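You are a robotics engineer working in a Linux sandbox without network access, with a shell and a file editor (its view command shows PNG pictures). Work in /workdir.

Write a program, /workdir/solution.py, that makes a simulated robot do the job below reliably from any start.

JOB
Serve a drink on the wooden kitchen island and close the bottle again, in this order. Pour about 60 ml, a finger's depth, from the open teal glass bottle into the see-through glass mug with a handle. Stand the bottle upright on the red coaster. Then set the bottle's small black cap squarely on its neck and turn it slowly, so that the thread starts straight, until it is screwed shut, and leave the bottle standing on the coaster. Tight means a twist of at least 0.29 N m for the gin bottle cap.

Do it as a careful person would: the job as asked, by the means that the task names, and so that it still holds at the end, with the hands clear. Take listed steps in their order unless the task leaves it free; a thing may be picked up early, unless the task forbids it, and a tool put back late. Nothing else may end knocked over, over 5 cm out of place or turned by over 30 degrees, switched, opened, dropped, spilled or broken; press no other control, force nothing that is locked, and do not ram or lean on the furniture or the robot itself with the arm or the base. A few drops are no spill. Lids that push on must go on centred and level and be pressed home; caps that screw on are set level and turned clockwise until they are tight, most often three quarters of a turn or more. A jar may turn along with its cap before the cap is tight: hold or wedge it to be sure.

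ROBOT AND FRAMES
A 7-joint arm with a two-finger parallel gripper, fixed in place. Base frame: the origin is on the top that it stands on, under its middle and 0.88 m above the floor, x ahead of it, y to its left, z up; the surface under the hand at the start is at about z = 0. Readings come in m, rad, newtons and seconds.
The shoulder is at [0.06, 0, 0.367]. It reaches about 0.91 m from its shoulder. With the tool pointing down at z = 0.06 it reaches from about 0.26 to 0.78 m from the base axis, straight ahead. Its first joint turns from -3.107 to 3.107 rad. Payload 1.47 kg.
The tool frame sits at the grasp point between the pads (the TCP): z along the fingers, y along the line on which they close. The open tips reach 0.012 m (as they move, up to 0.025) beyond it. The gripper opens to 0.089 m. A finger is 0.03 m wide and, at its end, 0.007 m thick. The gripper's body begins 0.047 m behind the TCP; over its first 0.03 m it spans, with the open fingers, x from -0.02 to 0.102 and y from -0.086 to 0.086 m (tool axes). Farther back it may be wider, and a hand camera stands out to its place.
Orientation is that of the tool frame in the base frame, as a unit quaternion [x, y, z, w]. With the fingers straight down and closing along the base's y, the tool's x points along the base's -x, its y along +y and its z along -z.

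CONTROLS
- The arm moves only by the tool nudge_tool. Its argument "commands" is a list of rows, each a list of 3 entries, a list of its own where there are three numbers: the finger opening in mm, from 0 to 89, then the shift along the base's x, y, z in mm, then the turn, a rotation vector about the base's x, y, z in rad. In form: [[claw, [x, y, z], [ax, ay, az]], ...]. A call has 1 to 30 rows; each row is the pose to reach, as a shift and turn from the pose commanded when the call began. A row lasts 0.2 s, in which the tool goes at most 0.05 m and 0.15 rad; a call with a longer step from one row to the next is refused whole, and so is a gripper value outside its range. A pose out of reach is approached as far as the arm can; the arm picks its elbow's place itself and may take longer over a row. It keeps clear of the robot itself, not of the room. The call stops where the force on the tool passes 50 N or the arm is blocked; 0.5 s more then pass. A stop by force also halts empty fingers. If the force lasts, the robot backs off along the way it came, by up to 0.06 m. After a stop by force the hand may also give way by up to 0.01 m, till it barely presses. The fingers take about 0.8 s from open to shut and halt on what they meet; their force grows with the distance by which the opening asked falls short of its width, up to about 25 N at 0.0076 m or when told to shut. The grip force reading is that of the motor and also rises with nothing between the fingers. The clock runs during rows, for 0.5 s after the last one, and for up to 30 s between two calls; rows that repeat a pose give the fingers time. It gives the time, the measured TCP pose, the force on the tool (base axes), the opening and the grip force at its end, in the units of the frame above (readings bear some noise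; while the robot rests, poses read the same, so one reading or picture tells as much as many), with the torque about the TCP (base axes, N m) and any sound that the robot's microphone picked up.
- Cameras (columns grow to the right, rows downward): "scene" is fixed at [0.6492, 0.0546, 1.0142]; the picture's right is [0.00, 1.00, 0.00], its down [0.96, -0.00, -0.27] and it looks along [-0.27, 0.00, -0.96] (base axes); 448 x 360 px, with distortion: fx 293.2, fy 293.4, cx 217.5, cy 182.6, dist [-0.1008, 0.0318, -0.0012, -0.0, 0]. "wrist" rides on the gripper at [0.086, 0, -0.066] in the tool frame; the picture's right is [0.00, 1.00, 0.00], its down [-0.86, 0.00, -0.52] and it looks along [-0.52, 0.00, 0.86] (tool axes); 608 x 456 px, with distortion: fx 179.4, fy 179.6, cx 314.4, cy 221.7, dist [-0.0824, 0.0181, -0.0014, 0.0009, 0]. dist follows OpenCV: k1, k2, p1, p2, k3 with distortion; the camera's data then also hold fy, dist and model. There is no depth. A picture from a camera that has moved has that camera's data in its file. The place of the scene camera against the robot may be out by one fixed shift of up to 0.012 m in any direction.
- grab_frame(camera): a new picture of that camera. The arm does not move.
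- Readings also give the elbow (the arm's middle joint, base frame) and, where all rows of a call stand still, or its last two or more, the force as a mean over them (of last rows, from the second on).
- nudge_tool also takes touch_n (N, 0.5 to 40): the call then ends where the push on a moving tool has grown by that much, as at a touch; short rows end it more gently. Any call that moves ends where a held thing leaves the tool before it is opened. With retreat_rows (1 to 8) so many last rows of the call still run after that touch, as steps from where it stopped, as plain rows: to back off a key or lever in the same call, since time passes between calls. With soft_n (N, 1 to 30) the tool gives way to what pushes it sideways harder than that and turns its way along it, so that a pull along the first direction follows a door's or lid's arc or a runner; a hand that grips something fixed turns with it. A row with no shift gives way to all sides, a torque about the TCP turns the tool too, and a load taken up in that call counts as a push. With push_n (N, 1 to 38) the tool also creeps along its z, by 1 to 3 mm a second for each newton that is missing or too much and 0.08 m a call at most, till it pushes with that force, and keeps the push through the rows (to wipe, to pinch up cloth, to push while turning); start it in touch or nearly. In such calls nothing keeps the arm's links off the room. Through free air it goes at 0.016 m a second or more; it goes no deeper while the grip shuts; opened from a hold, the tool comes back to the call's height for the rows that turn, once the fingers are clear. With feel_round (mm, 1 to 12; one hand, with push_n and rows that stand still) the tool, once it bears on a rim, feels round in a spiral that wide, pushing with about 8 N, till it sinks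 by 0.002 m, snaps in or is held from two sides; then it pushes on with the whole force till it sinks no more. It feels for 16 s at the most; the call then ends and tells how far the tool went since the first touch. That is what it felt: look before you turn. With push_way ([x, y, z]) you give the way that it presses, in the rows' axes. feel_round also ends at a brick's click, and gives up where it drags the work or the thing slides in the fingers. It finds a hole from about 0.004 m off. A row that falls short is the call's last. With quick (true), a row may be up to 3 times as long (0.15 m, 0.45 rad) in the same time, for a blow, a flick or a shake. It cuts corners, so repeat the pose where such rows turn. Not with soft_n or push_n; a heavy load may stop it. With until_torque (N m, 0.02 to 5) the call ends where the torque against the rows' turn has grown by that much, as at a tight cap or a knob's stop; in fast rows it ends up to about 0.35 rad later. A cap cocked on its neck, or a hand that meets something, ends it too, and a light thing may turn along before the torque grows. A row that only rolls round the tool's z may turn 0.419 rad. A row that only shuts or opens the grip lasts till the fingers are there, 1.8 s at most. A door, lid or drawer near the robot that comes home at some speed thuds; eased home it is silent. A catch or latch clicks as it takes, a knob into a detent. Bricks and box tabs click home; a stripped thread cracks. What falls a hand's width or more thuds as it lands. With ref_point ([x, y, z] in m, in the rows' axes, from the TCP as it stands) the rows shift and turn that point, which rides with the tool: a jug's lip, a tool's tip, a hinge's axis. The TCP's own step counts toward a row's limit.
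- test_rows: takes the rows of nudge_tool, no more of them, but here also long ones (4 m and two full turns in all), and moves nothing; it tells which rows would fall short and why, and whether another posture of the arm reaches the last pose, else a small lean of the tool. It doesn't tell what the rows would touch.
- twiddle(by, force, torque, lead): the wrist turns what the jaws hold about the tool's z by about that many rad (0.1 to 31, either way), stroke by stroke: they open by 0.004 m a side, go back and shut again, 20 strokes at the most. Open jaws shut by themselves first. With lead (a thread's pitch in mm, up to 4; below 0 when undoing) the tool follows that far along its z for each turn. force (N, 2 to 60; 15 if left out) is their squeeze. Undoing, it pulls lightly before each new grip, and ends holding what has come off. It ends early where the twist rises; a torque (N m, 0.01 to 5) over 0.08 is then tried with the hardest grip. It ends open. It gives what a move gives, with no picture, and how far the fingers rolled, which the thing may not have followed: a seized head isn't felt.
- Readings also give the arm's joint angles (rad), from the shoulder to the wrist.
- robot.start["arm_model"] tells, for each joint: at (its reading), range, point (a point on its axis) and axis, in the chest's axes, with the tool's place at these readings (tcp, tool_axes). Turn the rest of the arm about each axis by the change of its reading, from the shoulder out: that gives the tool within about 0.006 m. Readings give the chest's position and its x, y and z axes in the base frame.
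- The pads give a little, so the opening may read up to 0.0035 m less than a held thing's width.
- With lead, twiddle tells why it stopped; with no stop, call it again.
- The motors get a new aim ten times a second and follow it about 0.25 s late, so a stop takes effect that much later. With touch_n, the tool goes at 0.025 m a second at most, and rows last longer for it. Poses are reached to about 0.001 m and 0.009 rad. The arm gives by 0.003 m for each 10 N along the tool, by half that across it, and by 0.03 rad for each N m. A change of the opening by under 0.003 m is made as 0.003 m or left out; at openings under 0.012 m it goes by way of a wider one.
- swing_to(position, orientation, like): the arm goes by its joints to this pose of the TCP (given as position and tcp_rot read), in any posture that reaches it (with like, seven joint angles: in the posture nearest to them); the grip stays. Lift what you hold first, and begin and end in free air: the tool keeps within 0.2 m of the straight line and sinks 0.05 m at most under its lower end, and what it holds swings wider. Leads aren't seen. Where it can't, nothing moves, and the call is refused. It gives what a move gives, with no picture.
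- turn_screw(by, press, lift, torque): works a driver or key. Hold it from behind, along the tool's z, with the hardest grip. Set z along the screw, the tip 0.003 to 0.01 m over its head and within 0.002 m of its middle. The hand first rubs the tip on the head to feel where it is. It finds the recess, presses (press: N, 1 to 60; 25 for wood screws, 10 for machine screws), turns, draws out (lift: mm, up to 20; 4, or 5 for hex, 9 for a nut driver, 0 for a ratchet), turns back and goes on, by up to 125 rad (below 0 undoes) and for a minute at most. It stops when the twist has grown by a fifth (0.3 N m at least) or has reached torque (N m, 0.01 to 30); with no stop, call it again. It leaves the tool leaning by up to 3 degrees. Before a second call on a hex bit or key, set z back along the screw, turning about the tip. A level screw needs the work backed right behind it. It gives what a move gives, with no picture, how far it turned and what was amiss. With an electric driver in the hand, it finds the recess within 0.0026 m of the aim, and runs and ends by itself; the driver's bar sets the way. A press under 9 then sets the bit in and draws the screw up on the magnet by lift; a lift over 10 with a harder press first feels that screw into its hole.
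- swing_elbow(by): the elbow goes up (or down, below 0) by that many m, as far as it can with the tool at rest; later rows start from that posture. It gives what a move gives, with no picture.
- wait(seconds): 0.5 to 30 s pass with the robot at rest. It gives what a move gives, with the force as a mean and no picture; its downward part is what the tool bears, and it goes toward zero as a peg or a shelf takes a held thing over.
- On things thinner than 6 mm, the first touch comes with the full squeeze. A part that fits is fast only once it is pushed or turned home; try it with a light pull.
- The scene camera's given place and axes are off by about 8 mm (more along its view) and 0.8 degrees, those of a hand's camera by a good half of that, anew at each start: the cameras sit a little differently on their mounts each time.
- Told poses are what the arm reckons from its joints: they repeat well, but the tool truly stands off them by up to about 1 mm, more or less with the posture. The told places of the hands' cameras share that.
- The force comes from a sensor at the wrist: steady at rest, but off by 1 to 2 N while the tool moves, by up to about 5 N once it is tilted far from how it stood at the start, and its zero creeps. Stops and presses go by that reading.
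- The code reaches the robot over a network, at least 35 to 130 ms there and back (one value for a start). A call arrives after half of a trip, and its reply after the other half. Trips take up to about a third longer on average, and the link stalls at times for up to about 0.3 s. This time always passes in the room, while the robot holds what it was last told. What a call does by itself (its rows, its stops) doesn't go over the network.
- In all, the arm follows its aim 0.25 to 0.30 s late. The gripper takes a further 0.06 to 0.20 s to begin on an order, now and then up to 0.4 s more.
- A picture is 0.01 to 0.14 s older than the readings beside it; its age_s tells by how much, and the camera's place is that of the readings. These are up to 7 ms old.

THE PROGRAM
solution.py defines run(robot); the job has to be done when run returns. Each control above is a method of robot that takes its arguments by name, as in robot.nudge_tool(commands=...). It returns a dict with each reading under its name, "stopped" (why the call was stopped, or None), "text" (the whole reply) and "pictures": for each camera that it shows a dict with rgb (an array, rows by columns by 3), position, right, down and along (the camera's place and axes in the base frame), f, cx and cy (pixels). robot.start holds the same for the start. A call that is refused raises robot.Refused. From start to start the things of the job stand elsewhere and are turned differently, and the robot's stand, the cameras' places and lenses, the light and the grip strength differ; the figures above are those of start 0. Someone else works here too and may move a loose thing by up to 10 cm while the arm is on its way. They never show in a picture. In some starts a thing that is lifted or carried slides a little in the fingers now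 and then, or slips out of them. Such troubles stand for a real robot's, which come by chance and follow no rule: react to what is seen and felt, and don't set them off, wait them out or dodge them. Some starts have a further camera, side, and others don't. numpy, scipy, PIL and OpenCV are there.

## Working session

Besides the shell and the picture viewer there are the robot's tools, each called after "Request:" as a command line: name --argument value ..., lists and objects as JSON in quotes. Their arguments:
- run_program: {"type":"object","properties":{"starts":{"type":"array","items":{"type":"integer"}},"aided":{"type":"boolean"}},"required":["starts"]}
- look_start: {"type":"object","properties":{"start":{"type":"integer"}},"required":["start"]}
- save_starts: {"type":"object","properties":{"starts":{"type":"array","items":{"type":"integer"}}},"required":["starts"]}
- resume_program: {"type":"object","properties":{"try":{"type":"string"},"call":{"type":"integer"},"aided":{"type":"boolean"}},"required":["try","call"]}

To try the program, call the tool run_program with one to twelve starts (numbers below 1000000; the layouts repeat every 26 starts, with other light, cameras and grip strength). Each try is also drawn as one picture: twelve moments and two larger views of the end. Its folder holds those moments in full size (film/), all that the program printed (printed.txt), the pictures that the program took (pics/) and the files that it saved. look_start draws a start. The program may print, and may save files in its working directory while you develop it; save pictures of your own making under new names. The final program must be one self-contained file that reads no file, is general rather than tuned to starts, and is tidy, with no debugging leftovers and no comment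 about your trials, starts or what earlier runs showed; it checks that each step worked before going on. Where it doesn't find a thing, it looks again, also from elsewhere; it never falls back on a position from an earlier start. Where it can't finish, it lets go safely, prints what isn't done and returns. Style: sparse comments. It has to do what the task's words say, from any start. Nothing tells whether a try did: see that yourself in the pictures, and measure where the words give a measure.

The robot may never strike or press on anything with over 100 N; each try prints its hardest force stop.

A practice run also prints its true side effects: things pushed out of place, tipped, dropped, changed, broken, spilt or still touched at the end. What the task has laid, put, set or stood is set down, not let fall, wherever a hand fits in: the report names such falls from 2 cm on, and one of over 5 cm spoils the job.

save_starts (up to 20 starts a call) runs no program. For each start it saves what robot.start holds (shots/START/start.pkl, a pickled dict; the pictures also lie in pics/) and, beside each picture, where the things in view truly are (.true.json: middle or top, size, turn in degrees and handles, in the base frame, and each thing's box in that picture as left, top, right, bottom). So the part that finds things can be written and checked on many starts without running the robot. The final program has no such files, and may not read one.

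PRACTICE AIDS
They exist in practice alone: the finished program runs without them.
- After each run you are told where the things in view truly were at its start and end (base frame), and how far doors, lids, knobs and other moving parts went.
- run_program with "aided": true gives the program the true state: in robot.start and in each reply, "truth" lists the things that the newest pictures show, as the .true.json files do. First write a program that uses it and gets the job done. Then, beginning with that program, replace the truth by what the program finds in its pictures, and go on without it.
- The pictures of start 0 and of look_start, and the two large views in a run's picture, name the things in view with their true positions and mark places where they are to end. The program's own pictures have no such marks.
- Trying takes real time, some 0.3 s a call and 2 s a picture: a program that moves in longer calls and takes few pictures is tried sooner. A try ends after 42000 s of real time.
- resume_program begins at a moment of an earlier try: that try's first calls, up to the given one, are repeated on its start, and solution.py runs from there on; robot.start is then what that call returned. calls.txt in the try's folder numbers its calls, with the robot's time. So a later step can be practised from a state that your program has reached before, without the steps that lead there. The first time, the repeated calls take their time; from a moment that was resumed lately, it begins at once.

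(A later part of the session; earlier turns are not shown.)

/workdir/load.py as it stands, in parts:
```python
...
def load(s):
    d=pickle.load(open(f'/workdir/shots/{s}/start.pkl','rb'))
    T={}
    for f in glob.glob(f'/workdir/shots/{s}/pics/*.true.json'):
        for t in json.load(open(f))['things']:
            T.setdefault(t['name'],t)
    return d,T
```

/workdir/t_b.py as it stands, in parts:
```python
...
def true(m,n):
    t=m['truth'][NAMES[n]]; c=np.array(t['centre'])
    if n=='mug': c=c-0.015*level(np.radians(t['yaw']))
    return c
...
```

```bash
cd /workdir && cat src/d_shapes.py src/e_eyes.py src/e_flow.py; echo ------; cat src/z_log.py; cat sl.sh ph.sh ed.py
```

```text
def soft_mean(values, weights=None):
    return np.average(np.nan_to_num(np.tanh(values)), -1, weights)


def outline_step(view, feet, profile, gap):
    points, normals, shown = view.outline(feet, profile)
    inside, outside = view.sides(points, normals, gap)
    return inside - outside, shown


def bottle_score(view, feet, gap):
    step, shown = outline_step(view, feet, BOTTLE, gap)
    return soft_mean(step @ [-4, 4, 0], shown)


def mug_score(view, feet, gap):
    step, shown = outline_step(view, feet, MUG, gap)
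    return soft_mean(np.maximum(step @ [-1.5, -1.5, -1.5] - 6 * np.abs(step @ [1, -1, 0]), -0.2), shown)


def cap_score(view, feet, gap):
    step, shown = outline_step(view, feet, CAP, gap)
    return soft_mean(step @ [-1.2, 0, 0], shown)


def cap_contrast(view, feet, gap):
    points, normals, shown = view.outline(feet, CAP)
    inside, outside = np.exp(view.sides(points, normals, gap))
    return np.average(np.nan_to_num(outside - inside)[..., 0], -1, shown)


def cap_fit(views, near, end):
    """Fits a cap with one end along end, towards the camera; tells the score, its spot and its closed end."""
    axes = np.eye(3) if end[2] else leaning(heading(end), np.pi / 2)
    views = [view.placed(view.position @ axes, axes.T @ view.axes) for view in views]
    offset = (0.012 if end[2] else 0.0175) * UP - 0.012 * end

    def feet(spots):
        return (np.c_[spots, np.zeros(len(spots))] + offset) @ axes

    spot, value = search(lambda spots, gap: sum(cap_contrast(view, feet(spots), gap) for view in views),
                         near, 0.015, 0.003, 0.0005)
    view, foot = views[-1], feet(spot[None])
    front = heading(view.position - foot[0]) + np.linspace(-0.9, 0.9, 16)
    face, rim, flank = (np.median(view.colours(view.rim(foot, *circle)[0])[0], 0).mean() for circle in
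                        ((0.01, 0.024, ALL_ROUND), (0.0162, 0.024, front), (0.0175, 0.012, front)))
    hollow = rim + flank - 2 * face > 1.6
    return value, spot, -end if hollow else end


def coaster_score(view, feet, gap):
    inside, outside = (view.colours(view.rim(feet, radius, COASTER_Z, ALL_ROUND)[0])
                       for radius in (0.044 - gap, 0.064 + gap))
    return soft_mean((inside - outside) @ [3, -3, 0])


def neck_score(view, feet, gap):
    """The inner edge of the dark ring round the neck, and the bottle's outline, seen from above."""
    inside, outside = view.sides(*view.rim(feet, NECK_RADIUS, RING_Z + 0.001, ALL_ROUND), gap)
    return soft_mean((inside - outside) @ [1, 1, 0]) + bottle_score(view, feet, gap)


def ring_score(view, feet, gap):
    """The same ring as a dark band, seen from close by."""
    points, normals = view.rim(feet, 0.015, RING_Z, ALL_ROUND)
    band, around = view.sides(points, normals, 0.0012 - gap), view.sides(points, normals, 0.0012 + gap)
    return sum(soft_mean(1.5 * (light - dark)[..., 1]) for dark, light in zip(band, around)) / 2


SCORES = {"coaster": coaster_score, "bottle": bottle_score, "cap": cap_score, "mug": mug_score}


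class Eyes:
    """The cameras. The open fingers tell where the wrist camera truly sits on its mount."""

    def __init__(self, arm):
        self.arm = arm
        view = View(arm.robot.start["pictures"]["wrist"])
        self.mount, self.mount_axes = arm.axes.T @ (view.position - arm.position), arm.axes.T @ view.axes
        self.wrist_shift, self.scene_shift, self.finger_fit = np.zeros(3), np.zeros(3), -1

    def grab(self, camera):
        return View(self.arm.robot.grab_frame(camera=camera)["pictures"][camera])

    def calibrate(self, view):
        points, normals = finger_edges()

        def score(shifts, gap):
            inside, outside = view.sides(points - (shifts @ view.axes.T)[:, None], normals, gap)
            return soft_mean((outside - inside) @ [1.5, 0, -0.75])

        shift, fit = search(score, [0, 0, 0.012], [0.014, 0.014, 0.024], 0.002, 0.0002)
        if fit > self.finger_fit:
            self.wrist_shift, self.finger_fit = view.axes @ shift, fit

    def wrist(self, pose=None):
        """A new picture of the wrist camera, with the tool where it is or at the pose given."""
        view = self.grab("wrist")
        if self.arm.width > 0.088:
            self.calibrate(view.placed(self.mount, self.mount_axes))
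        position, axes = pose or (self.arm.position, self.arm.axes)
        return view.placed(position + axes @ (self.mount + self.wrist_shift), axes @ self.mount_axes)

    def scene(self):
        view = self.grab("scene")
        return view.placed(view.position + self.scene_shift, view.axes)

    def island(self):
        """The island's edge, where its yellow wood meets the floor."""
        yaws, offsets = (a.ravel() for a in np.meshgrid(np.arange(-1.2, 1.2, 0.025), np.arange(0, 0.36, 0.008)))
        out = level(yaws + np.pi / 2)[:, None]
        edges = level(yaws)[:, None] * np.linspace(0.25, 0.9, 20)[:, None] + out * offsets[:, None, None]
        steps = [view.colours(edges - gap * out) - view.colours(edges + gap * out)
                 for view in (self.wrist(), self.scene()) for gap in (0.01, 0.03)]
        best = np.nan_to_num(np.clip(np.array(steps) @ [0, 1, -1], -0.2, 0.2)).mean((0, 2)).argmax()
        return Room(yaws[best], offsets[best])

    def held_ring(self, expected):
        """Where the neck ring of the held bottle is, in the tool frame."""
        axes = sideways(0.0)
        view, foot = self.wrist((np.zeros(3), axes)), axes @ expected - RING_Z * UP

        def score(feet, gap):
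            doubt = 0.3 * np.tanh(np.linalg.norm(feet - foot, axis=1) / 0.02)
            return 2 * bottle_score(view, feet, gap) + ring_score(view, feet, gap) - doubt

        foot = search(score, foot - 0.036 * UP, [0.018, 0.002, 0.044], 0.002, 0.0004)[0]
        return axes.T @ (foot + RING_Z * UP) * [1, 0, 1]


class Flow:
    """The weight that has run out of the bottle, for many guesses at the tilt at which it begins to run."""

    WEIGHT_PER_RAD, EBB, LAG_S = 11.5, 0.14, 0.5

    def __init__(self, likely):
        self.likely, self.onsets = likely, np.arange(1.0, 2.4, 0.001)
        self.odds = (1 + ((self.onsets - likely) / 0.05) ** 2) ** -2
        self.odds /= self.odds.sum()
        self.poured, self.above_lip, self.since = 0 * self.onsets, 0 * self.onsets, 0.0
        self.rested, self.total = 0, None

    def by(self, moment):
        """What stands above the lip runs off as over a weir."""
        return self.poured + self.above_lip * (1 - (1 + self.EBB * self.above_lip ** 0.5 * (moment - self.since)) ** -2)

    def tip(self, moment, tilt):
        self.poured, self.since, self.rested = self.by(moment - self.LAG_S), moment - self.LAG_S, 0
        self.above_lip = np.maximum(self.WEIGHT_PER_RAD * (tilt - self.onsets) - self.poured, 0)

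    def weighed(self, moment, weight):
        """Held and poured weight add up to the same, but the sensor's zero jumps with each move."""
        total = weight + self.by(moment - self.LAG_S)
        if self.total is not None:
            self.odds *= (1 + ((total - self.total) / (0.05 if self.rested else 0.7)) ** 2) ** -7
            self.odds /= self.odds.sum()
        self.rested, self.total = self.rested + 1, total

    def time_for(self, weight):
        """When to tip back so that this weight is out."""
        moments = self.since + np.arange(0, 60, 0.25)
        return np.interp(weight, self.by(moments[:, None]) @ self.odds, moments, right=np.inf) - self.LAG_S

    def tilt_for(self, weight):
        """A tilt at which hardly more than this weight can run out."""
        return np.interp(0.1, np.cumsum(self.odds), self.onsets) + weight / self.WEIGHT_PER_RAD
------


import pickle as _pk, sys as _sys, time as _time
class _Stop(Exception): pass
class _Logged:
    def __init__(s,robot):
        s.r=robot; s.start=robot.start; s.Refused=robot.Refused; s.T={}; s.meta=[]; s.calls=[]; s.last=robot.start; s.n=0; s.shown={}
        s.take(robot.start)
    def take(s,r):
        t=r.get('truth') or []
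        if isinstance(t,dict): t=t.get('things',[])
        for a in t: s.T[a['name']]=a
    def __getattr__(s,name):
        def call(**kw):
            s.n+=1; r=getattr(s.r,name)(**kw); s.take(r)
            if name=='grab_frame':
                f=_sys._getframe(1); st=[]
                while f and len(st)<6: st.append(f.f_code.co_name); f=f.f_back
                if not s.meta: print('grab keys',list(r))
                s.meta.append(dict(n=s.n,cam=kw['camera'],stack=st,reading={k:s.last[k] for k in ('position','tcp_rot','gripper_width','time_s')},truth={k:s.T[k] for k in s.T if k in ('gin bottle','glass mug','coaster','gin bottle cap')}))
                _pk.dump(s.meta,open('meta.pkl','wb'))
                if 'position' in r and np.linalg.norm(np.subtract(r['position'],s.last['position']))>0.00015: print('   drift',np.subtract(r['position'],s.last['position']))
                return r
            if 'position' not in r: return r
            s.last=r; out=''; s.calls.append(dict(n=s.n,name=name,**{k:r.get(k) for k in ('time_s','position','tcp_rot','mean force','wrist_torque')})); _pk.dump(s.calls,open('calls.pkl','wb'))
            for k,n in (('gin bottle','B'),('glass mug','M'),('coaster','C'),('gin bottle cap','K')):
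                if k in s.T:
                    a=s.T[k]; v=(tuple(a['centre']),a.get('yaw'),a.get('tilt'))
                    if s.shown.get(k)!=v:
                        s.shown[k]=v; out+=' %s%s y%s t%s'%(n,list(v[0]),v[1],v[2])
                        c=Rotation.from_quat(r['tcp_rot']).as_matrix().T@(np.array(v[0])-r['position'])
                        if np.linalg.norm(c)<0.06: out+=' in%s'%np.round(c*1000).astype(int).tolist()
            print(' #%d'%s.n,name[:5],r['time_s'],r['position'],'F',r.get('mean force',r['wrist_force']),'T',r['wrist_torque'],'w',r['gripper_width'],'g',r['grasp_force'],'q',np.round(r['joint angles'],2).tolist(),out,(r['stopped'] or '')[:70])
            return r
        return call
def _wrap(name):
    f=getattr(Job,name)
    def g(s,*a,**k):
        print('==',name)
        if name==_STOP_AT: raise _Stop()
        if name=='meter' and _SKIP: s.done.add(POUR); return
        try: return f(s,*a,**k)
        finally:
            if name=='meter': print('  poured',s.poured,'weight',s.weight)
    setattr(Job,name,g)
for _n in 'survey take_bottle pour meter stand_bottle take_cap turn_cap set_cap screw_cap tighten let_go'.split(): _wrap(_n)
_fw=Flow.weighed
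def _weighed(s,m,w):
    _fw(s,m,w); o=s.odds@s.onsets; print('  > flow %.3f onset %.2f +- %.2f'%(s.odds@s.by(m),np.degrees(o),np.degrees(np.sqrt(s.odds@(s.onsets-o)**2))))
Flow.weighed=_weighed
_rc=Job.rim_contact
def _rim_contact(s,f):
    r=_rc(s,f); print('  > contact',np.round(r*1000)); return r
Job.rim_contact=_rim_contact
_loc=Job.locate
def _locate(s,score,views,near,reach,z=0.0,step=0.006,avoid=()):
    t=_time.process_time(); spot,v=_loc(s,score,views,near,reach,z,step,avoid)
    n=score.__name__[:-6]; T=s.arm.robot.T.get(dict(bottle='gin bottle',neck='gin bottle',mug='glass mug',coaster='coaster',cap='gin bottle cap')[n]); e=''
    if T: e='err %s'%np.round((spot-T['centre'][:2]+(0.015*level(np.radians(T['yaw']))[:2] if n=='mug' else 0))*1000,1)
    print('  >',_sys._getframe(2).f_code.co_name,n,np.round(spot,4),'%.2f'%v,np.round([score(w,at(spot,z)[None],0.001)[0] for w in views],2),e,'%.1fs'%(_time.process_time()-t),'fit %.2f'%s.eyes.finger_fit,np.round(s.eyes.wrist_shift*1000,1))
    return spot,v
Job.locate=_locate
_hr=Eyes.held_ring
def _held(s,e):
    r=_hr(s,e); print('  > ring',np.round(r*1000,1)); return r
Eyes.held_ring=_held
_ce=Job.cap_end
def _cap_end(s,views,lines):
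    if len(lines)>1:
        sight=views[-1].position-at(s.place['cap'],0); v=[cap_fit(views,s.place['cap'],l*np.copysign(1,l@sight))[0]/len(views) for l in lines]
        print('  > up %.2f lying %.2f'%(v[0],max(v[1:])))
    e=_ce(s,views,lines); K=s.arm.robot.T.get('gin bottle cap'); print('  > end',np.round(e,2),np.round(s.place['cap'],4),K and (K['centre'],K['yaw'],K['tilt'])); return e
Job.cap_end=_cap_end
def _flip(s):
    s.survey()
    if not getattr(s,'flipped',0):
        s.flipped=1; rng=np.random.default_rng(int(s.arm.robot.start['pictures']['scene']['rgb'].sum())); kind=rng.integers(3); print('KIND',kind)
        Job.cap_end=lambda s,v,l:l[0]
        for _ in range(3):
            s.come_over_cap(leaning(*s.cap_way(s.place['cap']))); s.refind('cap',[s.eyes.wrist()],0.42)
            st=s.turning_way(-UP); s.turn_cap(-UP)
            if st[0,3]<0: break
        if kind==0: s.turn_cap(level(st[-1,2]))
        if kind==1: s.turn_cap(level(st[-1,2]+rng.uniform(-1,1)*0+np.pi)); 
        if kind==2:
            to=s.place['cap']; a=s.arm; y=st[-1,2]; s.come_over_cap(leaning(y,0)); a.move(*tip_pose(*to,y,0,0.03)); a.feel(*tip_pose(*(to-0.003*level(y)[:2]),y,0),4); a.grip(0)
            y2=y+rng.uniform(0.4,2.9); a.travel([tip_pose(*to,k,0,0.02) for k in np.linspace(y,y2,5)]); a.feel(*tip_pose(*to,y2,0,-0.005),3); a.grip(89)
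        Job.cap_end=_cap_end; print('NOW FIX')
    s.take_cap(); s.arm.robot.grab_frame(camera='wrist'); print('HELD',s.arm.robot.T.get('gin bottle cap')); s.let_go(); raise _Stop()
if _STOP_AT=='flip': Job.work=_flip
def _inspect(s):
    a=s.arm; m=s.place['mug']; s.rise(); R=s.room; ah=m@R.along[:2]
    o=[]
    for t in np.arange(-2.4,-0.8,0.1):
        for z in (0.025,0.045,0.07):
            ax=sideways(R.yaw+t,np.pi/2); p=at(m,z)-0.03*ax[:,0]; p=p-ax[:,2]*(R.inset(p)+0.04)/-np.sin(t)
            o.append((abs(t+1.6)+30*z,(p,ax),[(p,ax),(at(p,HIGH_Z),ax)]))
    p,ax=s.choose(o,s.posts('bottle','mug')); a.swing(at(p,HIGH_Z),ax); a.move(p,ax); s.eyes.wrist(); s.rise()
_sb=Job.stand_bottle
def _sb2(s):
    _sb(s)
    if not _SKIP:
        try: _inspect(s)
        except Failed as e: print('inspect failed',e)
    if _STOP_AT=='level': raise _Stop()
Job.stand_bottle=_sb2
_run=run
def run(robot):
    import traceback
    try: _run(_Logged(robot))
    except _Stop: pass
    except Exception: traceback.print_exc(file=_sys.stdout)
    print('\n'*2500)
# short log
grep -v '^$' runs/$1/printed.txt | sed 's/ T \[[^]]*\]//; s/ g [0-9.]*//; s/ [0-9.]*s fit .*//; s/stopped in row \([0-9]*\): the force on.*/TOUCH\1/'
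for r in "$@"; do echo "## $r"; sh sl.sh $r | grep -E '^==|Trouble|Not done|inspect failed|Traceback|Error|poured|> contact' | cut -c1-110 | sed 's/== //; s/  > ran //' | tr '\n' ';' | cut -c1-900; echo; done
def sub(f,a,b,n=1):
    s=open(f).read(); assert s.count(a)>=1,(f,a); assert n==0 or s.count(a)==n,(f,a,s.count(a)); open(f,'w').write(s.replace(a,b))
def between(f,a,b,new):
    s=open(f).read(); i=s.index(a); j=s.index(b,i) if b else len(s); open(f,'w').write(s[:i]+new+s[j:])
```

Request:
resume_program --try "021_start0" --call 93 --aided true

```text
start 0: the program ran to its end; ended at 222 s after 62 calls; force stops 0; side effects: none; picture: runs/027_start0/film.png
truly, at the start (base frame, m): gin bottle middle [0.638, 0.043, 0.122], turned -86.0 degrees; glass mug middle [0.376, 0.108, 0.05], turned 84.0 degrees; coaster middle [0.507, -0.016, 0.003], turned -93.0 degrees; strawberry middle [0.452, -0.141, 0.015], turned -105.0 degrees; strawberry middle [0.425, -0.161, 0.016], turned 22.0 degrees; strawberry middle [0.373, -0.139, 0.015], turned -3.0 degrees; milk jug middle [0.26, -0.162, 0.065], turned 90.0 degrees; cream jug middle [0.59, -0.173, 0.045], turned 90.0 degrees; strawberry middle [0.417, -0.195, 0.017], turned -13.0 degrees; punnet middle [0.42, -0.17, 0.015], turned 0.0 degrees; strawberry middle [0.461, -0.194, 0.016], turned -20.0 degrees; strawberry middle [0.378, -0.189, 0.017], turned 1.0 degrees; blender lid middle [0.35, -0.45, 0.3], turned 180.0 degrees
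truly, at the end (base frame, m): gin bottle middle [0.51, -0.016, 0.128], turned -173.0 degrees; glass mug middle [0.376, 0.108, 0.05], turned 84.0 degrees; coaster middle [0.508, -0.017, 0.003], turned -95.0 degrees; gin bottle cap middle [0.51, -0.016, 0.241], turned -13.0 degrees; strawberry middle [0.452, -0.141, 0.015], turned -105.0 degrees; strawberry middle [0.425, -0.161, 0.016], turned 22.0 degrees; strawberry middle [0.373, -0.139, 0.015], turned -3.0 degrees; cream jug middle [0.59, -0.173, 0.045], turned 90.0 degrees; punnet middle [0.42, -0.17, 0.015], turned 0.0 degrees; strawberry middle [0.461, -0.194, 0.016], turned -20.0 degrees; strawberry middle [0.417, -0.195, 0.017], turned -13.0 degrees; strawberry middle [0.378, -0.189, 0.017], turned 1.0 degrees; milk jug middle [0.26, -0.162, 0.065], turned 90.0 degrees; teaspoon middle [0.69, -0.18, 0.004], turned 85.0 degrees
truly, parts that move: mixer whisk turns from 0 (shut) to 360 (open) degrees: -0 at the start, -0 to -0 on the way, -0 at the end; blender speed dial turns from 0 (shut) to 120 (open) degrees: 0 at the start, 0 to 0 on the way, 0 at the end; waffle iron switch turns from -7 (shut) to 7 (open) degrees: -7 at the start, -7 to -7 on the way, -7 at the end
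```

```bash
cd /workdir && ls runs | tail -3 && sh ph.sh 027_start0 && sh sl.sh 027_start0 | cut -c1-220 | head -90
```

```text
026_start59
026_start60
027_start0
## 027_start0
survey;take_cap;set_cap;screw_cap;tighten;

start keys ['stopped', 'text', 'time_s', 'position', 'tcp_rot', 'wrist_force', 'mean force', 'wrist_torque', 'gripper_width', 'grasp_force', 'joint angles', 'elbow', "joints allow a turn about the tool's z of", 'chest po
== survey
grab keys ['stopped', 'text', 'taken', 'truth', 'pictures']
 #2 swing 126.6 [0.4003, 0.2243, 0.4003] F [-0.9, -0.9, 0.4] w 0.0889 q [0.83, 0.03, 0.19, 1.96, -0.74, 1.7, 2.24]  B[0.509, -0.015, 0.128] y-107.0 t0 M[0.376, 0.108, 0.05] y84.0 t0 C[0.507, -0.016, 0.003] y-93.0 t0 K[0.
 #4 swing 128.4 [0.6204, 0.2238, 0.3997] F [-0.6, -0.9, 0.4] w 0.0889 q [0.66, 0.53, 0.05, 1.31, -0.88, 1.59, 1.93]  
  > survey bottle [ 0.5111 -0.0149] 0.61 [ 0.68  0.58  0.58 -0.05] err [2.1 0.1]
  > survey cap [0.837  0.0498] 0.76 [0.73 0.81 0.73 0.2 ] err [-1.   0.8]
  > survey mug [0.3778 0.0929] 0.54 [0.48 0.87 0.27 0.11] err [ 3.4 -0.2]
== take_cap
 #7 swing 133.3 [0.7773, 0.0455, 0.3596] F [-0.4, -0.4, 0.3] w 0.0889 q [0.05, 0.61, 0.02, 1.21, -0.01, 0.97, 0.01]  
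 #8 nudge 134.7 [0.8368, 0.0502, 0.3104] F [-0.2, -0.1, 0.5] w 0.0659 q [0.06, 0.98, 0.01, 0.73, -0.01, 1.08, 0.01]  
  > take_cap cap [0.8378 0.0506] 0.72 [0.72] err [-0.2  1.6]
 #10 nudge 137.4 [0.8379, 0.0502, 0.09] F [0.0, 0.1, 0.2] w 0.0659 q [0.06, 1.23, 0.01, 0.91, -0.01, 0.66, -0.0]  
  > take_cap cap [0.8378 0.0486] 0.49 [0.49] err [-0.2 -0.4]
  > up 68.57 lying 51.31
  > end [0. 0. 1.] [0.8385 0.0498] ([0.838, 0.049, 0.012], -34.0, 0)
 #12 nudge 140.1 [0.8378, 0.0506, 0.0543] F [-0.1, -0.1, 0.1] w 0.0659 q [0.06, 1.32, 0.01, 0.86, -0.02, 0.62, 0.01]  
 #13 nudge 142.8 [0.8397, 0.0495, 0.0297] F [-0.1, -0.3, 0.0] w 0.0659 q [0.06, 1.41, 0.01, 0.76, -0.02, 0.62, 0.01]  
  >cap [0.8378 0.0478] 0.43 [0.48] err [-0.2 -1.2]
 #15 nudge 144.6 [0.8396, 0.0496, 0.0293] F [-0.17, -0.17, 0.19] w 0.0346 q [0.06, 1.41, 0.01, 0.76, -0.01, 0.62, 0.0]  K[0.838, 0.05, 0.012] y-34.0 t0 in[-7, 0, 16] 
 #16 nudge 146.2 [0.8391, 0.0493, 0.0496] F [0.0, -0.2, 0.1] w 0.0346 q [0.06, 1.34, 0.01, 0.83, -0.01, 0.62, 0.0]  K[0.837, 0.05, 0.032] y-34.0 t0 in[-8, -1, 16] 
 #17 nudge 149.1 [0.7409, 0.0301, 0.3104] F [-0.2, -0.4, 0.2] w 0.0346 q [0.03, 0.5, 0.02, 1.54, -0.01, 0.76, -0.02]  K[0.739, 0.03, 0.293] y-34.0 t1 in[-8, 0, 16] 
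== set_cap
 #18 nudge 151.9 [0.478, -0.0136, 0.3092] F [-0.2, -0.1, 0.0] w 0.0346 q [-0.01, -0.37, -0.02, 2.59, -0.01, 0.58, 0.0]  K[0.476, -0.014, 0.292] y-36.0 t0 in[-8, 0, 15] 
 #19 nudge 152.9 [0.4778, -0.014, 0.2939] F [0.0, -0.3, 0.2] w 0.0346 q [-0.02, -0.35, -0.02, 2.62, -0.02, 0.52, 0.01]  K[0.476, -0.014, 0.277] y-37.0 t0 in[-8, 0, 15] 
  > find_neck bottle [ 0.5099 -0.0167] 0.61 [0.61] err [ 0.9 -1.7]
  > set_cap neck [ 0.5089 -0.0151] 1.26 [1.26] err [-0.1 -0.1]
 #21 nudge 154.6 [0.5118, -0.0156, 0.2906] F [-0.2, -0.1, 0.2] w 0.0346 q [-0.01, -0.22, -0.03, 2.51, 0.0, 0.5, -0.0]  K[0.509, -0.015, 0.273] y-37.0 t0 in[-9, 0, 16] 
 #22 nudge 157.2 [0.5116, -0.0151, 0.2708] F [-0.1, -0.1, 0.1] w 0.0346 q [-0.01, -0.18, -0.02, 2.54, -0.01, 0.44, 0.01]  K[0.509, -0.015, 0.254] y-37.0 t0 in[-8, 0, 15] 
 #23 nudge 159.4 [0.5116, -0.0157, 0.2608] F [-0.7, -0.5, 0.5] w 0.0346 q [-0.01, -0.16, -0.02, 2.55, -0.01, 0.4, 0.01]  K[0.509, -0.015, 0.244] y-37.0 t0 in[-8, -1, 15] TOUCH8
 #24 nudge 160.8 [0.5116, -0.0157, 0.2607] F [-0.3, -0.33, 0.27] w 0.0544 q [-0.01, -0.16, -0.02, 2.55, -0.01, 0.4, 0.01]  B[0.509, -0.016, 0.128] y-107.0 t0 K[0.509, -0.016, 0.244] y-37.0 t0 in[-8, 0, 15] 
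 #25 nudge 162.5 [0.5116, -0.0147, 0.3105] F [-0.1, -0.3, 0.1] w 0.0544 q [-0.01, -0.26, -0.02, 2.48, -0.01, 0.56, -0.0]  
== screw_cap
 #26 nudge 163.9 [0.4592, -0.0146, 0.319] F [-0.3, -0.1, -0.2] w 0.0544 q [-0.01, -0.22, -0.02, 2.3, -0.01, 1.07, 0.0]  
  > find_top bottle [ 0.5076 -0.0156] 0.70 [0.7] err [-1.4  0.4]
 #28 nudge 165.4 [0.5095, -0.015, 0.3002] F [-0.3, -0.1, -0.1] w 0.0544 q [-0.01, -0.03, -0.02, 2.16, -0.0, 1.02, 0.0]  
 #29 nudge 167.6 [0.5095, -0.0145, 0.3001] F [-0.3, 0.1, 0.1] w 0.0544 q [0.04, -0.03, -0.07, 2.15, -0.0, 1.02, -2.7]  
 #30 nudge 168.6 [0.5103, -0.0159, 0.2858] F [0.0, 0.0, 0.1] w 0.0544 q [0.03, -0.02, -0.07, 2.18, -0.0, 0.97, -2.7]  
 #31 nudge 169.6 [0.509, -0.0159, 0.285] F [-0.1, -0.2, 0.1] w 0.0544 q [0.03, -0.02, -0.07, 2.19, -0.0, 0.97, -2.7]  
 #32 nudge 170.7 [0.5099, -0.016, 0.2568] F [-0.3, 0.0, 0.2] w 0.0544 q [0.03, 0.02, -0.07, 2.23, 0.01, 0.89, -2.72]  
 #33 nudge 172.1 [0.5098, -0.0161, 0.2567] F [-0.24, -0.01, 0.34] w 0.0346 q [0.03, 0.02, -0.07, 2.23, 0.01, 0.89, -2.72]  B[0.509, -0.015, 0.128] y-107.0 t0 K[0.509, -0.015, 0.244] y-37.0 t0 in[1, 1, 13] 
 #34 nudge 174.0 [0.51, -0.016, 0.2567] F [-1.41, 0.06, 4.37] w 0.0346 q [0.03, 0.02, -0.07, 2.23, 0.01, 0.88, -2.72]  
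 #35 nudge 180.2 [0.5114, -0.0154, 0.2557] F [-1.2, 0.4, 5.1] w 0.0346 q [0.04, 0.02, -0.08, 2.23, 0.0, 0.88, -1.31]  B[0.512, -0.015, 0.128] y-113.0 t0 K[0.512, -0.015, 0.243] y-117.0 t0 in[1, 0, 13] 
 #36 nudge 184.8 [0.5119, -0.0159, 0.2546] F [0.5, 0.0, 6.2] w 0.0346 q [0.07, 0.03, -0.1, 2.22, -0.01, 0.88, 0.7]  B[0.513, -0.016, 0.128] y-117.0 t0 K[0.512, -0.016, 0.242] y129.0 t0 in[0, 0, 13] 
 #37 nudge 188.7 [0.5103, -0.0146, 0.2538] F [-0.7, 2.0, 4.2] w 0.0346 q [0.08, 0.03, -0.12, 2.22, 0.02, 0.89, 2.28]  B[0.51, -0.014, 0.128] y-148.0 t0 K[0.51, -0.015, 0.241] y37.0 t0 in[1, 0, 13] 
 #38 nudge 190.9 [0.51, -0.0146, 0.2535] F [-0.14, 0.03, 0.22] w 0.0889 q [0.08, 0.03, -0.12, 2.23, 0.02, 0.89, 2.28]  K[0.51, -0.014, 0.241] y37.0 t0 in[0, 0, 13] 
== tighten
 #39 nudge 193.8 [0.5092, -0.0162, 0.2517] F [-0.1, -0.1, 0.0] w 0.0889 q [0.01, 0.04, -0.06, 2.23, 0.02, 0.89, -1.51]  
 #40 nudge 194.8 [0.5101, -0.0151, 0.2199] F [-0.2, -0.1, 0.0] w 0.0889 q [0.02, 0.09, -0.05, 2.27, 0.01, 0.78, -1.5]  
 #41 wait 195.9 [0.51, -0.015, 0.2199] F [-0.1, -0.12, 0.06] w 0.0889 q [0.02, 0.09, -0.05, 2.27, 0.01, 0.78, -1.49]  
 #42 nudge 198.8 [0.5102, -0.0151, 0.206] F [-0.1, 0.0, 0.3] w 0.0889 q [0.02, 0.11, -0.05, 2.28, 0.0, 0.74, -1.48]  TOUCH10
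 #43 nudge 200.0 [0.5106, -0.0152, 0.2057] F [-0.7, 0.4, 14.2] w 0.0889 q [0.02, 0.11, -0.05, 2.29, 0.0, 0.74, -1.48]  
 #44 nudge 201.3 [0.5106, -0.0154, 0.2054] F [-1.6, 1.7, 27.0] w 0.0889 q [0.02, 0.12, -0.05, 2.28, 0.01, 0.74, -1.49]  C[0.508, -0.016, 0.003] y-93.0 t0 K[0.51, -0.015, 0.241] y37.0 t0 in[0, -1, -36] 
 #45 nudge 202.5 [0.5109, -0.0154, 0.2053] F [-4.1, 1.9, 39.4] w 0.0889 q [0.02, 0.12, -0.05, 2.29, 0.01, 0.74, -1.49]  B[0.51, -0.015, 0.128] y-148.0 t0 C[0.508, -0.017, 0.003] y-93.0 t0 
 #46 nudge 204.0 [0.5105, -0.0155, 0.2053] F [0.1, 1.9, 33.8] w 0.0889 q [0.01, 0.12, -0.05, 2.28, 0.02, 0.75, -1.5]  
 #47 nudge 205.2 [0.5106, -0.0158, 0.2052] F [0.1, 1.9, 37.1] w 0.0889 q [0.01, 0.12, -0.05, 2.28, 0.01, 0.74, -1.5]  
 #48 nudge 206.4 [0.5104, -0.0159, 0.2052] F [0.0, -0.2, 37.0] w 0.0889 q [0.02, 0.12, -0.06, 2.28, 0.01, 0.74, -1.36]  B[0.51, -0.015, 0.128] y-149.0 t0 K[0.51, -0.015, 0.241] y30.0 t0 in[1, -1, -36] 
 #49 nudge 207.7 [0.5104, -0.016, 0.2051] F [0.2, 0.6, 37.1] w 0.0889 q [0.04, 0.12, -0.07, 2.28, 0.02, 0.74, -1.22]  B[0.51, -0.015, 0.128] y-150.0 t0 C[0.508, -0.017, 0.003] y-94.0 t0 K[0.51, -0.015, 0.241] y21.0 t0 in
 #50 nudge 208.9 [0.5102, -0.0161, 0.205] F [-0.3, -0.1, 37.4] w 0.0889 q [0.05, 0.12, -0.08, 2.28, 0.02, 0.74, -1.06]  B[0.51, -0.015, 0.128] y-151.0 t0 K[0.51, -0.015, 0.241] y13.0 t0 in[1, -1, -36] 
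 #51 nudge 210.1 [0.51, -0.016, 0.205] F [-0.1, -0.6, 37.2] w 0.0889 q [0.06, 0.12, -0.1, 2.28, 0.02, 0.74, -0.92]  B[0.51, -0.015, 0.128] y-155.0 t0 K[0.51, -0.015, 0.24] y5.0 t0 in[1, -1, -35] 
 #52 nudge 211.4 [0.5098, -0.016, 0.2051] F [-2.5, -0.3, 38.3] w 0.0889 q [0.07, 0.12, -0.11, 2.29, 0.02, 0.74, -0.77]  B[0.51, -0.015, 0.128] y-164.0 t0 C[0.508, -0.017, 0.003] y-95.0 t0 K[0.51, -0.015, 0.24] y-4.0 t0 i
 #53 nudge 212.6 [0.5102, -0.0164, 0.2051] F [-0.5, 0.7, 37.5] w 0.0889 q [0.08, 0.12, -0.12, 2.28, 0.03, 0.74, -0.63]  B[0.51, -0.016, 0.128] y-172.0 t0 K[0.51, -0.016, 0.24] y-12.0 t0 in[0, -1, -35] 
 #54 nudge 214.5 [0.5094, -0.0154, 0.2059] F [-0.2, -1.1, 0.9] w 0.0889 q [0.08, 0.12, -0.12, 2.28, 0.02, 0.75, -0.6]  B[0.51, -0.015, 0.128] y-173.0 t0 K[0.51, -0.014, 0.241] y-13.0 t0 in[1, -1, -35] 
 #55 nudge 216.3 [0.5095, -0.0152, 0.2999] F [-0.1, -0.1, 0.1] w 0.0889 q [0.09, -0.03, -0.12, 2.16, -0.01, 1.02, -0.58]  B[0.51, -0.016, 0.128] y-173.0 t0 K[0.51, -0.016, 0.241] y-13.0 t0 in[0, 1, 59] 
 #56 nudge 217.3 [0.5097, -0.0148, 0.2997] F [-0.4, -0.2, -0.1] w 0.0889 q [0.08, -0.03, -0.1, 2.15, -0.01, 1.02, 0.01]  
 #57 nudge 218.3 [0.5094, -0.0165, 0.3198] F [-0.3, -0.3, -0.1] w 0.0889 q [0.07, -0.06, -0.11, 2.13, -0.01, 1.07, -0.0]  
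 #58 nudge 219.4 [0.5094, -0.0154, 0.321] F [-0.2, -0.1, -0.1] w 0.0889 q [0.07, -0.06, -0.1, 2.13, -0.01, 1.07, -0.0]  
 #59 nudge 220.4 [0.5098, -0.0156, 0.3196] F [-0.3, -0.1, 0.0] w 0.0889 q [0.07, -0.06, -0.1, 2.13, -0.0, 1.07, 0.01]  
 #60 nudge 221.7 [0.4599, -0.0134, 0.3196] F [0.0, -0.1, 0.0] w 0.0889 q [0.07, -0.22, -0.1, 2.3, -0.02, 1.06, 0.02]  
  > find_top bottle [ 0.5084 -0.0156] 0.73 [0.73] err [-1.6  0.4]
```

Request:
resume_program --try "021_start23" --call 99 --aided true

```text
start 23: the program ran to its end; ended at 233 s after 60 calls; force stops 0; side effects: none; picture: runs/028_start23/film.png
truly, at the start (base frame, m): gin bottle middle [0.487, 0.417, 0.122], turned 128.0 degrees; glass mug middle [0.22, 0.189, 0.05], turned -124.0 degrees; coaster middle [0.27, 0.356, 0.003], turned -140.0 degrees; blender lid middle [0.53, -0.106, 0.3], turned -135.0 degrees
truly, at the end (base frame, m): gin bottle middle [0.27, 0.358, 0.127], turned 64.0 degrees; glass mug middle [0.22, 0.189, 0.05], turned -124.0 degrees; coaster middle [0.271, 0.357, 0.003], turned -142.0 degrees; gin bottle cap middle [0.27, 0.358, 0.24], turned 84.0 degrees; strawberry middle [0.384, 0.184, 0.015], turned -60.0 degrees; strawberry middle [0.327, 0.13, 0.015], turned 42.0 degrees; strawberry middle [0.379, 0.152, 0.016], turned 67.0 degrees; punnet middle [0.382, 0.141, 0.015], turned 45.0 degrees; milk jug middle [0.263, 0.034, 0.065], turned 135.0 degrees; cream jug middle [0.504, 0.26, 0.045], turned 135.0 degrees; strawberry middle [0.398, 0.122, 0.017], turned 32.0 degrees; strawberry middle [0.428, 0.153, 0.016], turned 25.0 degrees; strawberry middle [0.366, 0.098, 0.017], turned 46.0 degrees
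truly, parts that move: mixer whisk turns from 0 (shut) to 360 (open) degrees: -0 at the start, -0 to -0 on the way, -0 at the end; mixer head turns from 0 (shut) to 52 (open) degrees: -0 at the start, -0 to -0 on the way, -0 at the end
```

```bash
cd /workdir && sh ph.sh 028_start23 && sh sl.sh 028_start23 | cut -c1-200 | head -32
```

```text
## 028_start23
survey;take_cap;set_cap;screw_cap;tighten;

start keys ['stopped', 'text', 'time_s', 'position', 'tcp_rot', 'wrist_force', 'mean force', 'wrist_torque', 'gripper_width', 'grasp_force', 'joint angles', 'elbow', "joints allow a turn about the too
== survey
grab keys ['stopped', 'text', 'taken', 'truth', 'pictures']
 #2 swing 136.8 [0.1176, 0.4515, 0.4002] F [0.3, 0.0, 0.2] w 0.0888 q [1.7, 0.22, 0.14, 1.72, -0.75, 1.77, 2.24]  B[0.271, 0.357, 0.128] y128.0 t0 M[0.22, 0.189, 0.05] y-124.0 t0 C[0.27, 0.356, 0.003]
 #4 swing 139.3 [0.2739, 0.6052, 0.3999] F [0.2, -0.1, 0.0] w 0.0888 q [1.5, 0.58, 0.04, 1.25, -0.92, 1.48, 1.83]  
  > survey bottle [0.2711 0.3576] 0.43 [ 0.48  0.31  0.5  -0.2 ] err [0.1 0.6]
  > survey cap [0.4787 0.5233] 0.58 [0.43 0.72 0.6  0.1 ] err [0.7 2.3]
  > survey mug [0.231  0.2129] 0.53 [0.33 0.14 0.55 0.72] err [ 2.6 11.4]
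== take_cap
 #7 swing 144.7 [0.4411, 0.4763, 0.3601] F [-0.1, -0.1, -0.1] w 0.0888 q [0.88, 0.48, 0.02, 1.3, -0.01, 1.36, 0.01]  
 #8 nudge 146.2 [0.4787, 0.5239, 0.3098] F [0.1, -0.2, 0.7] w 0.066 q [0.88, 0.78, 0.03, 0.96, -0.02, 1.4, 0.01]  
  > take_cap cap [0.4773 0.5231] 0.51 [0.51] err [-0.7  2.1]
 #10 nudge 148.8 [0.4775, 0.5228, 0.0893] F [0.1, 0.0, 0.2] w 0.066 q [0.87, 0.99, 0.04, 1.23, -0.04, 0.92, 0.02]  
  > take_cap cap [0.4776 0.5217] 0.44 [0.44] err [-0.4  0.7]
  > up 85.38 lying 60.09
  > end [0. 0. 1.] [0.4778 0.5224] ([0.478, 0.521, 0.012], 48.0, 0)
 #12 nudge 150.9 [0.4773, 0.522, 0.0558] F [0.3, 0.0, 0.2] w 0.066 q [0.87, 1.06, 0.04, 1.22, -0.04, 0.87, 0.01]  
 #13 nudge 153.2 [0.4779, 0.5225, 0.0252] F [0.1, -0.2, 0.3] w 0.066 q [0.87, 1.13, 0.04, 1.18, -0.04, 0.84, 0.02]  
  >cap [0.4781 0.5215] 0.46 [0.54] err [0.1 0.5]
 #15 nudge 155.1 [0.4779, 0.5225, 0.0254] F [0.11, -0.09, 0.33] w 0.034 q [0.87, 1.13, 0.04, 1.18, -0.04, 0.84, 0.02]  K[0.477, 0.522, 0.012] y48.0 t0 in[-1, 0, 13] 
 #16 nudge 156.8 [0.4781, 0.5223, 0.0457] F [0.0, 0.0, 0.4] w 0.034 q [0.87, 1.08, 0.04, 1.2, -0.04, 0.86, 0.02]  K[0.478, 0.522, 0.032] y48.0 t0 in[0, 0, 14] 
 #17 nudge 159.7 [0.3997, 0.4603, 0.3107] F [0.3, 0.0, 0.1] w 0.034 q [0.89, 0.36, 0.05, 1.62, -0.02, 1.16, 0.04]  K[0.399, 0.46, 0.297] y49.0 t0 in[-1, 0, 14] 
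== set_cap
 #18 nudge 162.0 [0.2532, 0.3284, 0.3094] F [0.1, -0.1, 0.3] w 0.034 q [0.92, -0.28, 0.12, 2.39, 0.04, 1.03, -0.02]  K[0.253, 0.328, 0.297] y57.0 t1 in[-1, 0, 12] 
 #19 nudge 163.1 [0.2539, 0.3278, 0.289] F [0.1, -0.1, 0.1] w 0.034 q [0.91, -0.25, 0.12, 2.41, 0.03, 0.98, -0.03]  K[0.254, 0.327, 0.277] y58.0 t0 in[-1, 0, 12] 
  > find_neck bottle [0.2701 0.3586] 0.57 [0.57] err [-0.9  1.6]
  > set_cap neck [0.2691 0.3568] 1.11 [1.13] err [-1.9 -0.2]
 #21 nudge 164.8 [0.27, 0.3574, 0.2868] F [-0.1, -0.1, -0.1] w 0.034 q [0.91, -0.14, 0.13, 2.31, 0.02, 0.96, -0.02]  K[0.27, 0.357, 0.275] y58.0 t0 in[0, 0, 12] 
 #22 nudge 167.7 [0.2695, 0.3573, 0.2652] F [0.1, -0.3, 0.1] w 0.034 q [0.91, -0.1, 0.14, 2.34, 0.01, 0.9, -0.0]  B[0.271, 0.357, 0.127] y128.0 t0 K[0.269, 0.357, 0.258] y59.0 t0 in[-1, 0, 7] 
 #23 nudge 170.4 [0.2696, 0.3574, 0.2505] F [-0.2, -0.2, 1.3] w 0.034 q [0.9, -0.08, 0.14, 2.37, 0.02, 0.86, -0.01]  B[0.269, 0.357, 0.127] y128.0 t0 K[0.269, 0.357, 0.243] y59.0 t0 in[-1, 0, 8] TOUCH
 #24 nudge 171.9 [0.2696, 0.3573, 0.2504] F [0.11, -0.29, 0.61] w 0.0548 q [0.9, -0.08, 0.14, 2.37, 0.02, 0.86, -0.01]  
 #25 nudge 173.6 [0.2695, 0.3571, 0.3105] F [0.1, -0.4, 0.3] w 0.0548 q [0.9, -0.17, 0.14, 2.27, 0.02, 1.04, -0.01]  
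```

```bash
cd /workdir && sh sl.sh 026_start54 | grep -nE '^==|Trouble|survey|Not done' | cut -c1-170 | head -70; ls runs/026_start54/pics | tail -30
```

```text
1:== survey
5:  > survey coaster [0.5183 0.0318] 0.78 [0.69 0.85 0.78] err [4.3 3.8]
6:  > survey coaster [0.5225 0.0079] 0.89 [0.89] err [  8.5 -20.1]
7:  > survey bottle [ 0.6829 -0.0311] 0.69 [0.14 0.69 0.54 0.84] err [3.9 3.9]
8:  > survey cap [0.7745 0.0343] 0.81 [0.32 0.84 0.75 0.83] 
9:  > survey mug [0.3456 0.1034] 0.72 [0.61 0.83 0.46 0.73] err [3.1 2.7]
10:== take_bottle
24:== pour
34:== meter
66:== stand_bottle
84:== take_cap
98:Trouble: stopped in row 11: the held thing left the tool; the commanded pose is now the measured one
99:== let_go
103:== survey
106:  > survey bottle [0.5227 0.0361] 0.52 [0.2  0.47 0.36 0.74] err [4.7 4.1]
107:  > survey cap [ 0.1647 -0.1409] 0.50 [0.58 0.32 0.24 0.6 ] err [-810.3  -70.9]
109:  > survey bottle [0.5224 0.0349] 0.58 [0.2  0.5  0.36 0.57 0.67] err [4.4 2.9]
110:  > survey cap [ 0.1647 -0.1409] 0.49 [0.58 0.32 0.24 0.3  0.59] err [-810.3  -70.9]
112:  > survey bottle [0.5224 0.0349] 0.59 [0.2  0.5  0.36 0.57 0.4  0.7 ] err [4.4 2.9]
113:  > survey cap [ 0.1683 -0.1313] 0.55 [0.27 0.43 0.51 0.33 0.67 0.48] err [-806.7  -61.3]
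114:  > survey mug [0.3473 0.1045] 0.79 [0.33 0.82 0.49 0.8  0.23 0.74] err [4.7 3.9]
115:== take_cap
116:Trouble: there is no free way for the arm
117:== let_go
120:== survey
123:  > survey bottle [0.5224 0.0361] 0.54 [0.37 0.48 0.4  0.74] err [4.4 4.1]
124:  > survey cap [ 0.1658 -0.1322] 0.56 [0.69 0.42 0.5  0.5 ] err [-809.2  -62.2]
125:  > survey mug [0.3476 0.1045] 0.67 [0.2  0.81 0.46 0.74] err [5.  3.9]
126:== take_cap
127:Trouble: there is no free way for the arm
128:== let_go
131:== survey
134:  > survey bottle [0.5224 0.0361] 0.54 [0.4  0.47 0.38 0.74] err [4.4 4.1]
135:  > survey cap [ 0.1559 -0.193 ] 0.58 [0.66 0.41 0.66 0.19] err [-819.1 -123. ]
136:  > survey mug [0.347  0.1056] 0.68 [0.45 0.84 0.48 0.72] err [4.4 5. ]
137:== take_cap
138:Trouble: there is no free way for the arm
139:== let_go
142:== survey
145:  > survey bottle [0.5224 0.0361] 0.53 [0.37 0.48 0.37 0.74] err [4.4 4.1]
146:  > survey cap [ 0.1548 -0.1941] 0.58 [0.67 0.37 0.68 0.21] err [-820.2 -124.1]
147:  > survey mug [0.347  0.1045] 0.69 [0.48 0.85 0.46 0.74] err [4.5 3.9]
148:== take_cap
149:Trouble: there is no free way for the arm
150:== let_go
153:Not done: set the cap on; screw the cap shut
106_scene.json
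106_scene.png
108_wrist.json
108_wrist.png
109_scene.json
109_scene.png
112_wrist.json
112_wrist.png
115_wrist.json
115_wrist.png
117_wrist.json
117_wrist.png
118_scene.json
118_scene.png
121_wrist.json
121_wrist.png
123_wrist.json
123_wrist.png
126_wrist.json
126_wrist.png
127_scene.json
127_scene.png
130_wrist.json
130_wrist.png
132_wrist.json
132_wrist.png
135_wrist.json
135_wrist.png
136_scene.json
136_scene.png
```

View /workdir/runs/026_start54/pics/109_scene.png

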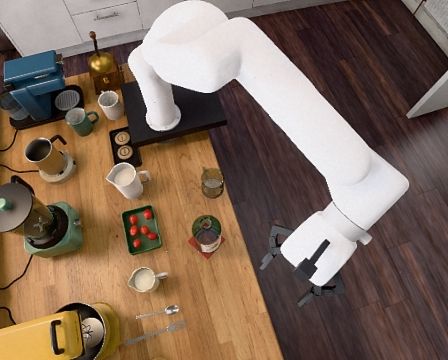

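View /workdir/runs/026_start54/pics/108_wrist.png

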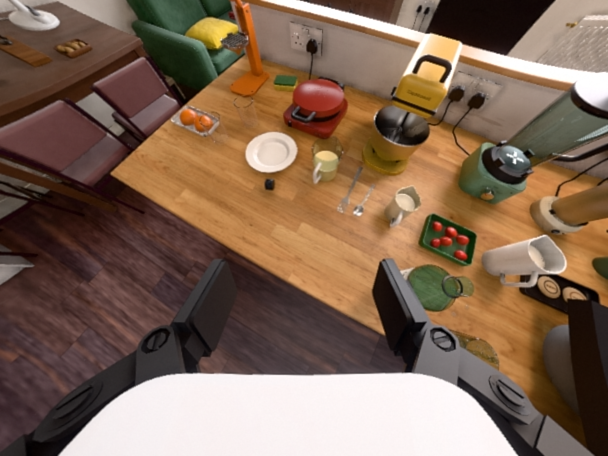

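```bash
cd /workdir && for s in 50 53 57 58 60; do echo "## $s"; sh sl.sh 026_start$s | grep -E '^== (take_b|pour|meter|stand)|Trouble|> ring' | cut -c1-60 | sed 's/  > ring //; s/== //' | tr '\n' ';'; echo; done; python3 - <<'E'
import glob,json,numpy as np
from collections import defaultdict
r=defaultdict(list)
for f in glob.glob('shots/*/pics/*.true.json')+glob.glob('shots/*/*.true.json'):
    d=json.load(open(f)); d=d.get('things',d) if isinstance(d,dict) else d
    for a in d:
        if a['name'] in('gin bottle cap','glass mug','coaster','gin bottle'): r[a['name']].append(np.hypot(*a['centre'][:2]))
for k,v in r.items(): print(k,len(v),np.round([min(v),max(v)],3))
E
head -c 1200 runs/026_start57/calls.txt
```

```text
## 50
take_bottle;[99.9 -0.   1.2];[80.8  0.   2.3];Trouble: the bottle slid in the fingers;[80.9  0.   2.4];take_bottle;[99.9  0.   0.4];[83.9 -0.   2.7];Trouble: the bottle slid in the fingers;[83.9 -0.   2.1];take_bottle;[99.5  0.   1.9];[99.5  0.   1.8];pour;[99.2  0.   0.2];[99.2  0.   0.5];[99.5  0.   1.4];meter;[92.4 -0.   1. ];stand_bottle;[94.   0.   7.9];[91.6  0.  11.3];[84.4  0.   0.1];
## 53
take_bottle;[100.2   0.    3.4];[90.7  0.  27. ];Trouble: the bottle slid in the fingers;[90.4  0.  30.6];take_bottle;[99.8 -0.   2.4];[99.8 -0.   2.6];pour;[94.9  0.  -0.2];[94.6  0.   2.7];[94.6 -0.   3.4];meter;[95.2 -0.   0.6];stand_bottle;[95.1 -0.   1. ];[89.6  0.  -4.6];[89.6 -0.  -3.8];
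## 57
take_bottle;[100.5   0.    2.2];[88.4 -0.  -2.2];Trouble: the bottle slid in the fingers;[88.4 -0.   2.6];take_bottle;[99.8  0.   1.9];[80.3  0.   2.8];Trouble: the bottle slid in the fingers;[80.4  0.   3.4];take_bottle;[99.8  0.   1.4];[80.4  0.  10.2];Trouble: the bottle slid in the fingers;[80.8 -0.   9.8];take_bottle;[99.8  0.   3.4];[99.5  0.   2.5];pour;[99.5  0.   2.5];[99.2  0.   1.4];[99.5  0.   2.5];meter;[100.7   0.    7. ];stand_bottle;[99.6  0.   3. ];[99.2  0.   1.7];[99.6  0.   2.6];
## 58
take_bottle;[99.8 -0.   2.4];[99.8 -0.   2.4];pour;Trouble: stopped in row 5: the held thing left the tool; the;take_bottle;[99.9  0.  -0.7];[99.9  0.  -0.9];pour;[99.9 -0.  -0.2];[99.9  0.  -0.4];[99.9  0.  -0.1];meter;[100.2   0.    0.9];stand_bottle;[100.2   0.    0.9];[98.2  0.   0.8];[98.2  0.   0.2];
## 60
take_bottle;[100.2  -0.    2.4];[77.4 -0.   4.7];Trouble: the bottle slid in the fingers;[77.4 -0.   4.4];take_bottle;[99.5 -0.   0.5];[77.8 -0.   1.4];Trouble: the bottle slid in the fingers;[77.8 -0.   1.4];take_bottle;[100.2  -0.    0.4];[ 1.002e+02 -0.000e+00  1.000e-01];pour;[100.2  -0.   -0.2];[100.5  -0.    1.4];[100.2  -0.   -0.2];meter;[100.2   0.   -1.3];stand_bottle;[99.9 -0.  -1.3];[100.2  -0.   -1. ];[100.2  -0.   -0.2];Trouble: stopped in row 11: the held thing left the tool; th;Trouble: stopped in row 14: the held thing left the tool; th;
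gin bottle 85 [0.517 0.858]
glass mug 85 [0.215 0.394]
coaster 85 [0.355 0.667]
1 0.1 s grab_frame
2 0.3 s grab_frame
3 0.5 s grab_frame
4 6.6 s swing_to
5 6.8 s grab_frame
6 9.3 s swing_to
7 9.4 s grab_frame
8 9.6 s grab_frame
9 12.4 s swing_to
10 12.5 s grab_frame
11 15.7 s nudge_tool
12 15.8 s grab_frame
13 17.4 s nudge_tool
14 17.5 s grab_frame
15 18.8 s nudge_tool
16 21.9 s nudge_tool
17 23.7 s nudge_tool
18 23.8 s grab_frame
19 26.3 s nudge_tool
20 26.4 s grab_frame
21 26.8 s grab_frame
22 28.4 s nudge_tool
23 29.9 s nudge_tool
24 31.9 s nudge_tool
25 33.5 s nudge_tool
26 34.6 s nudge_tool
27 36.6 s nudge_tool
28 37.6 s nudge_tool
29 37.8 s grab_frame
30 39.5 s swing_to
31 39.6 s grab_frame
32 42.1 s swing_to
33 42.2 s grab_frame
34 42.5 s grab_frame
35 46.0 s swing_to
36 46.1 s grab_frame
37 48.5 s nudge_tool
38 48.6 s grab_frame
39 50.3 s nudge_tool
40 50.4 s grab_frame
41 51.7 s nudge_tool
42 54.5 s nudge_tool
43 56.0 s nudge_tool
44 56.1 s grab_frame
45 58.1 s nudge_tool
46 58.2 s grab_frame
47 58.5 s grab_frame
48 60.1 s nudge_tool
49 61.3 s nudge_tool
50 63.2 s nudge_tool
51 64.6 s nudge_tool
52 65.7 s nudge_tool
53 67.7 s nudge_tool
54 68.8 s nudge_tool
55 69.0 s grab_frame
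56 70.7 s swing_to
57 70.8 s grab_frame
58 72.5 s swing_to
59 72.7 s grab_
```

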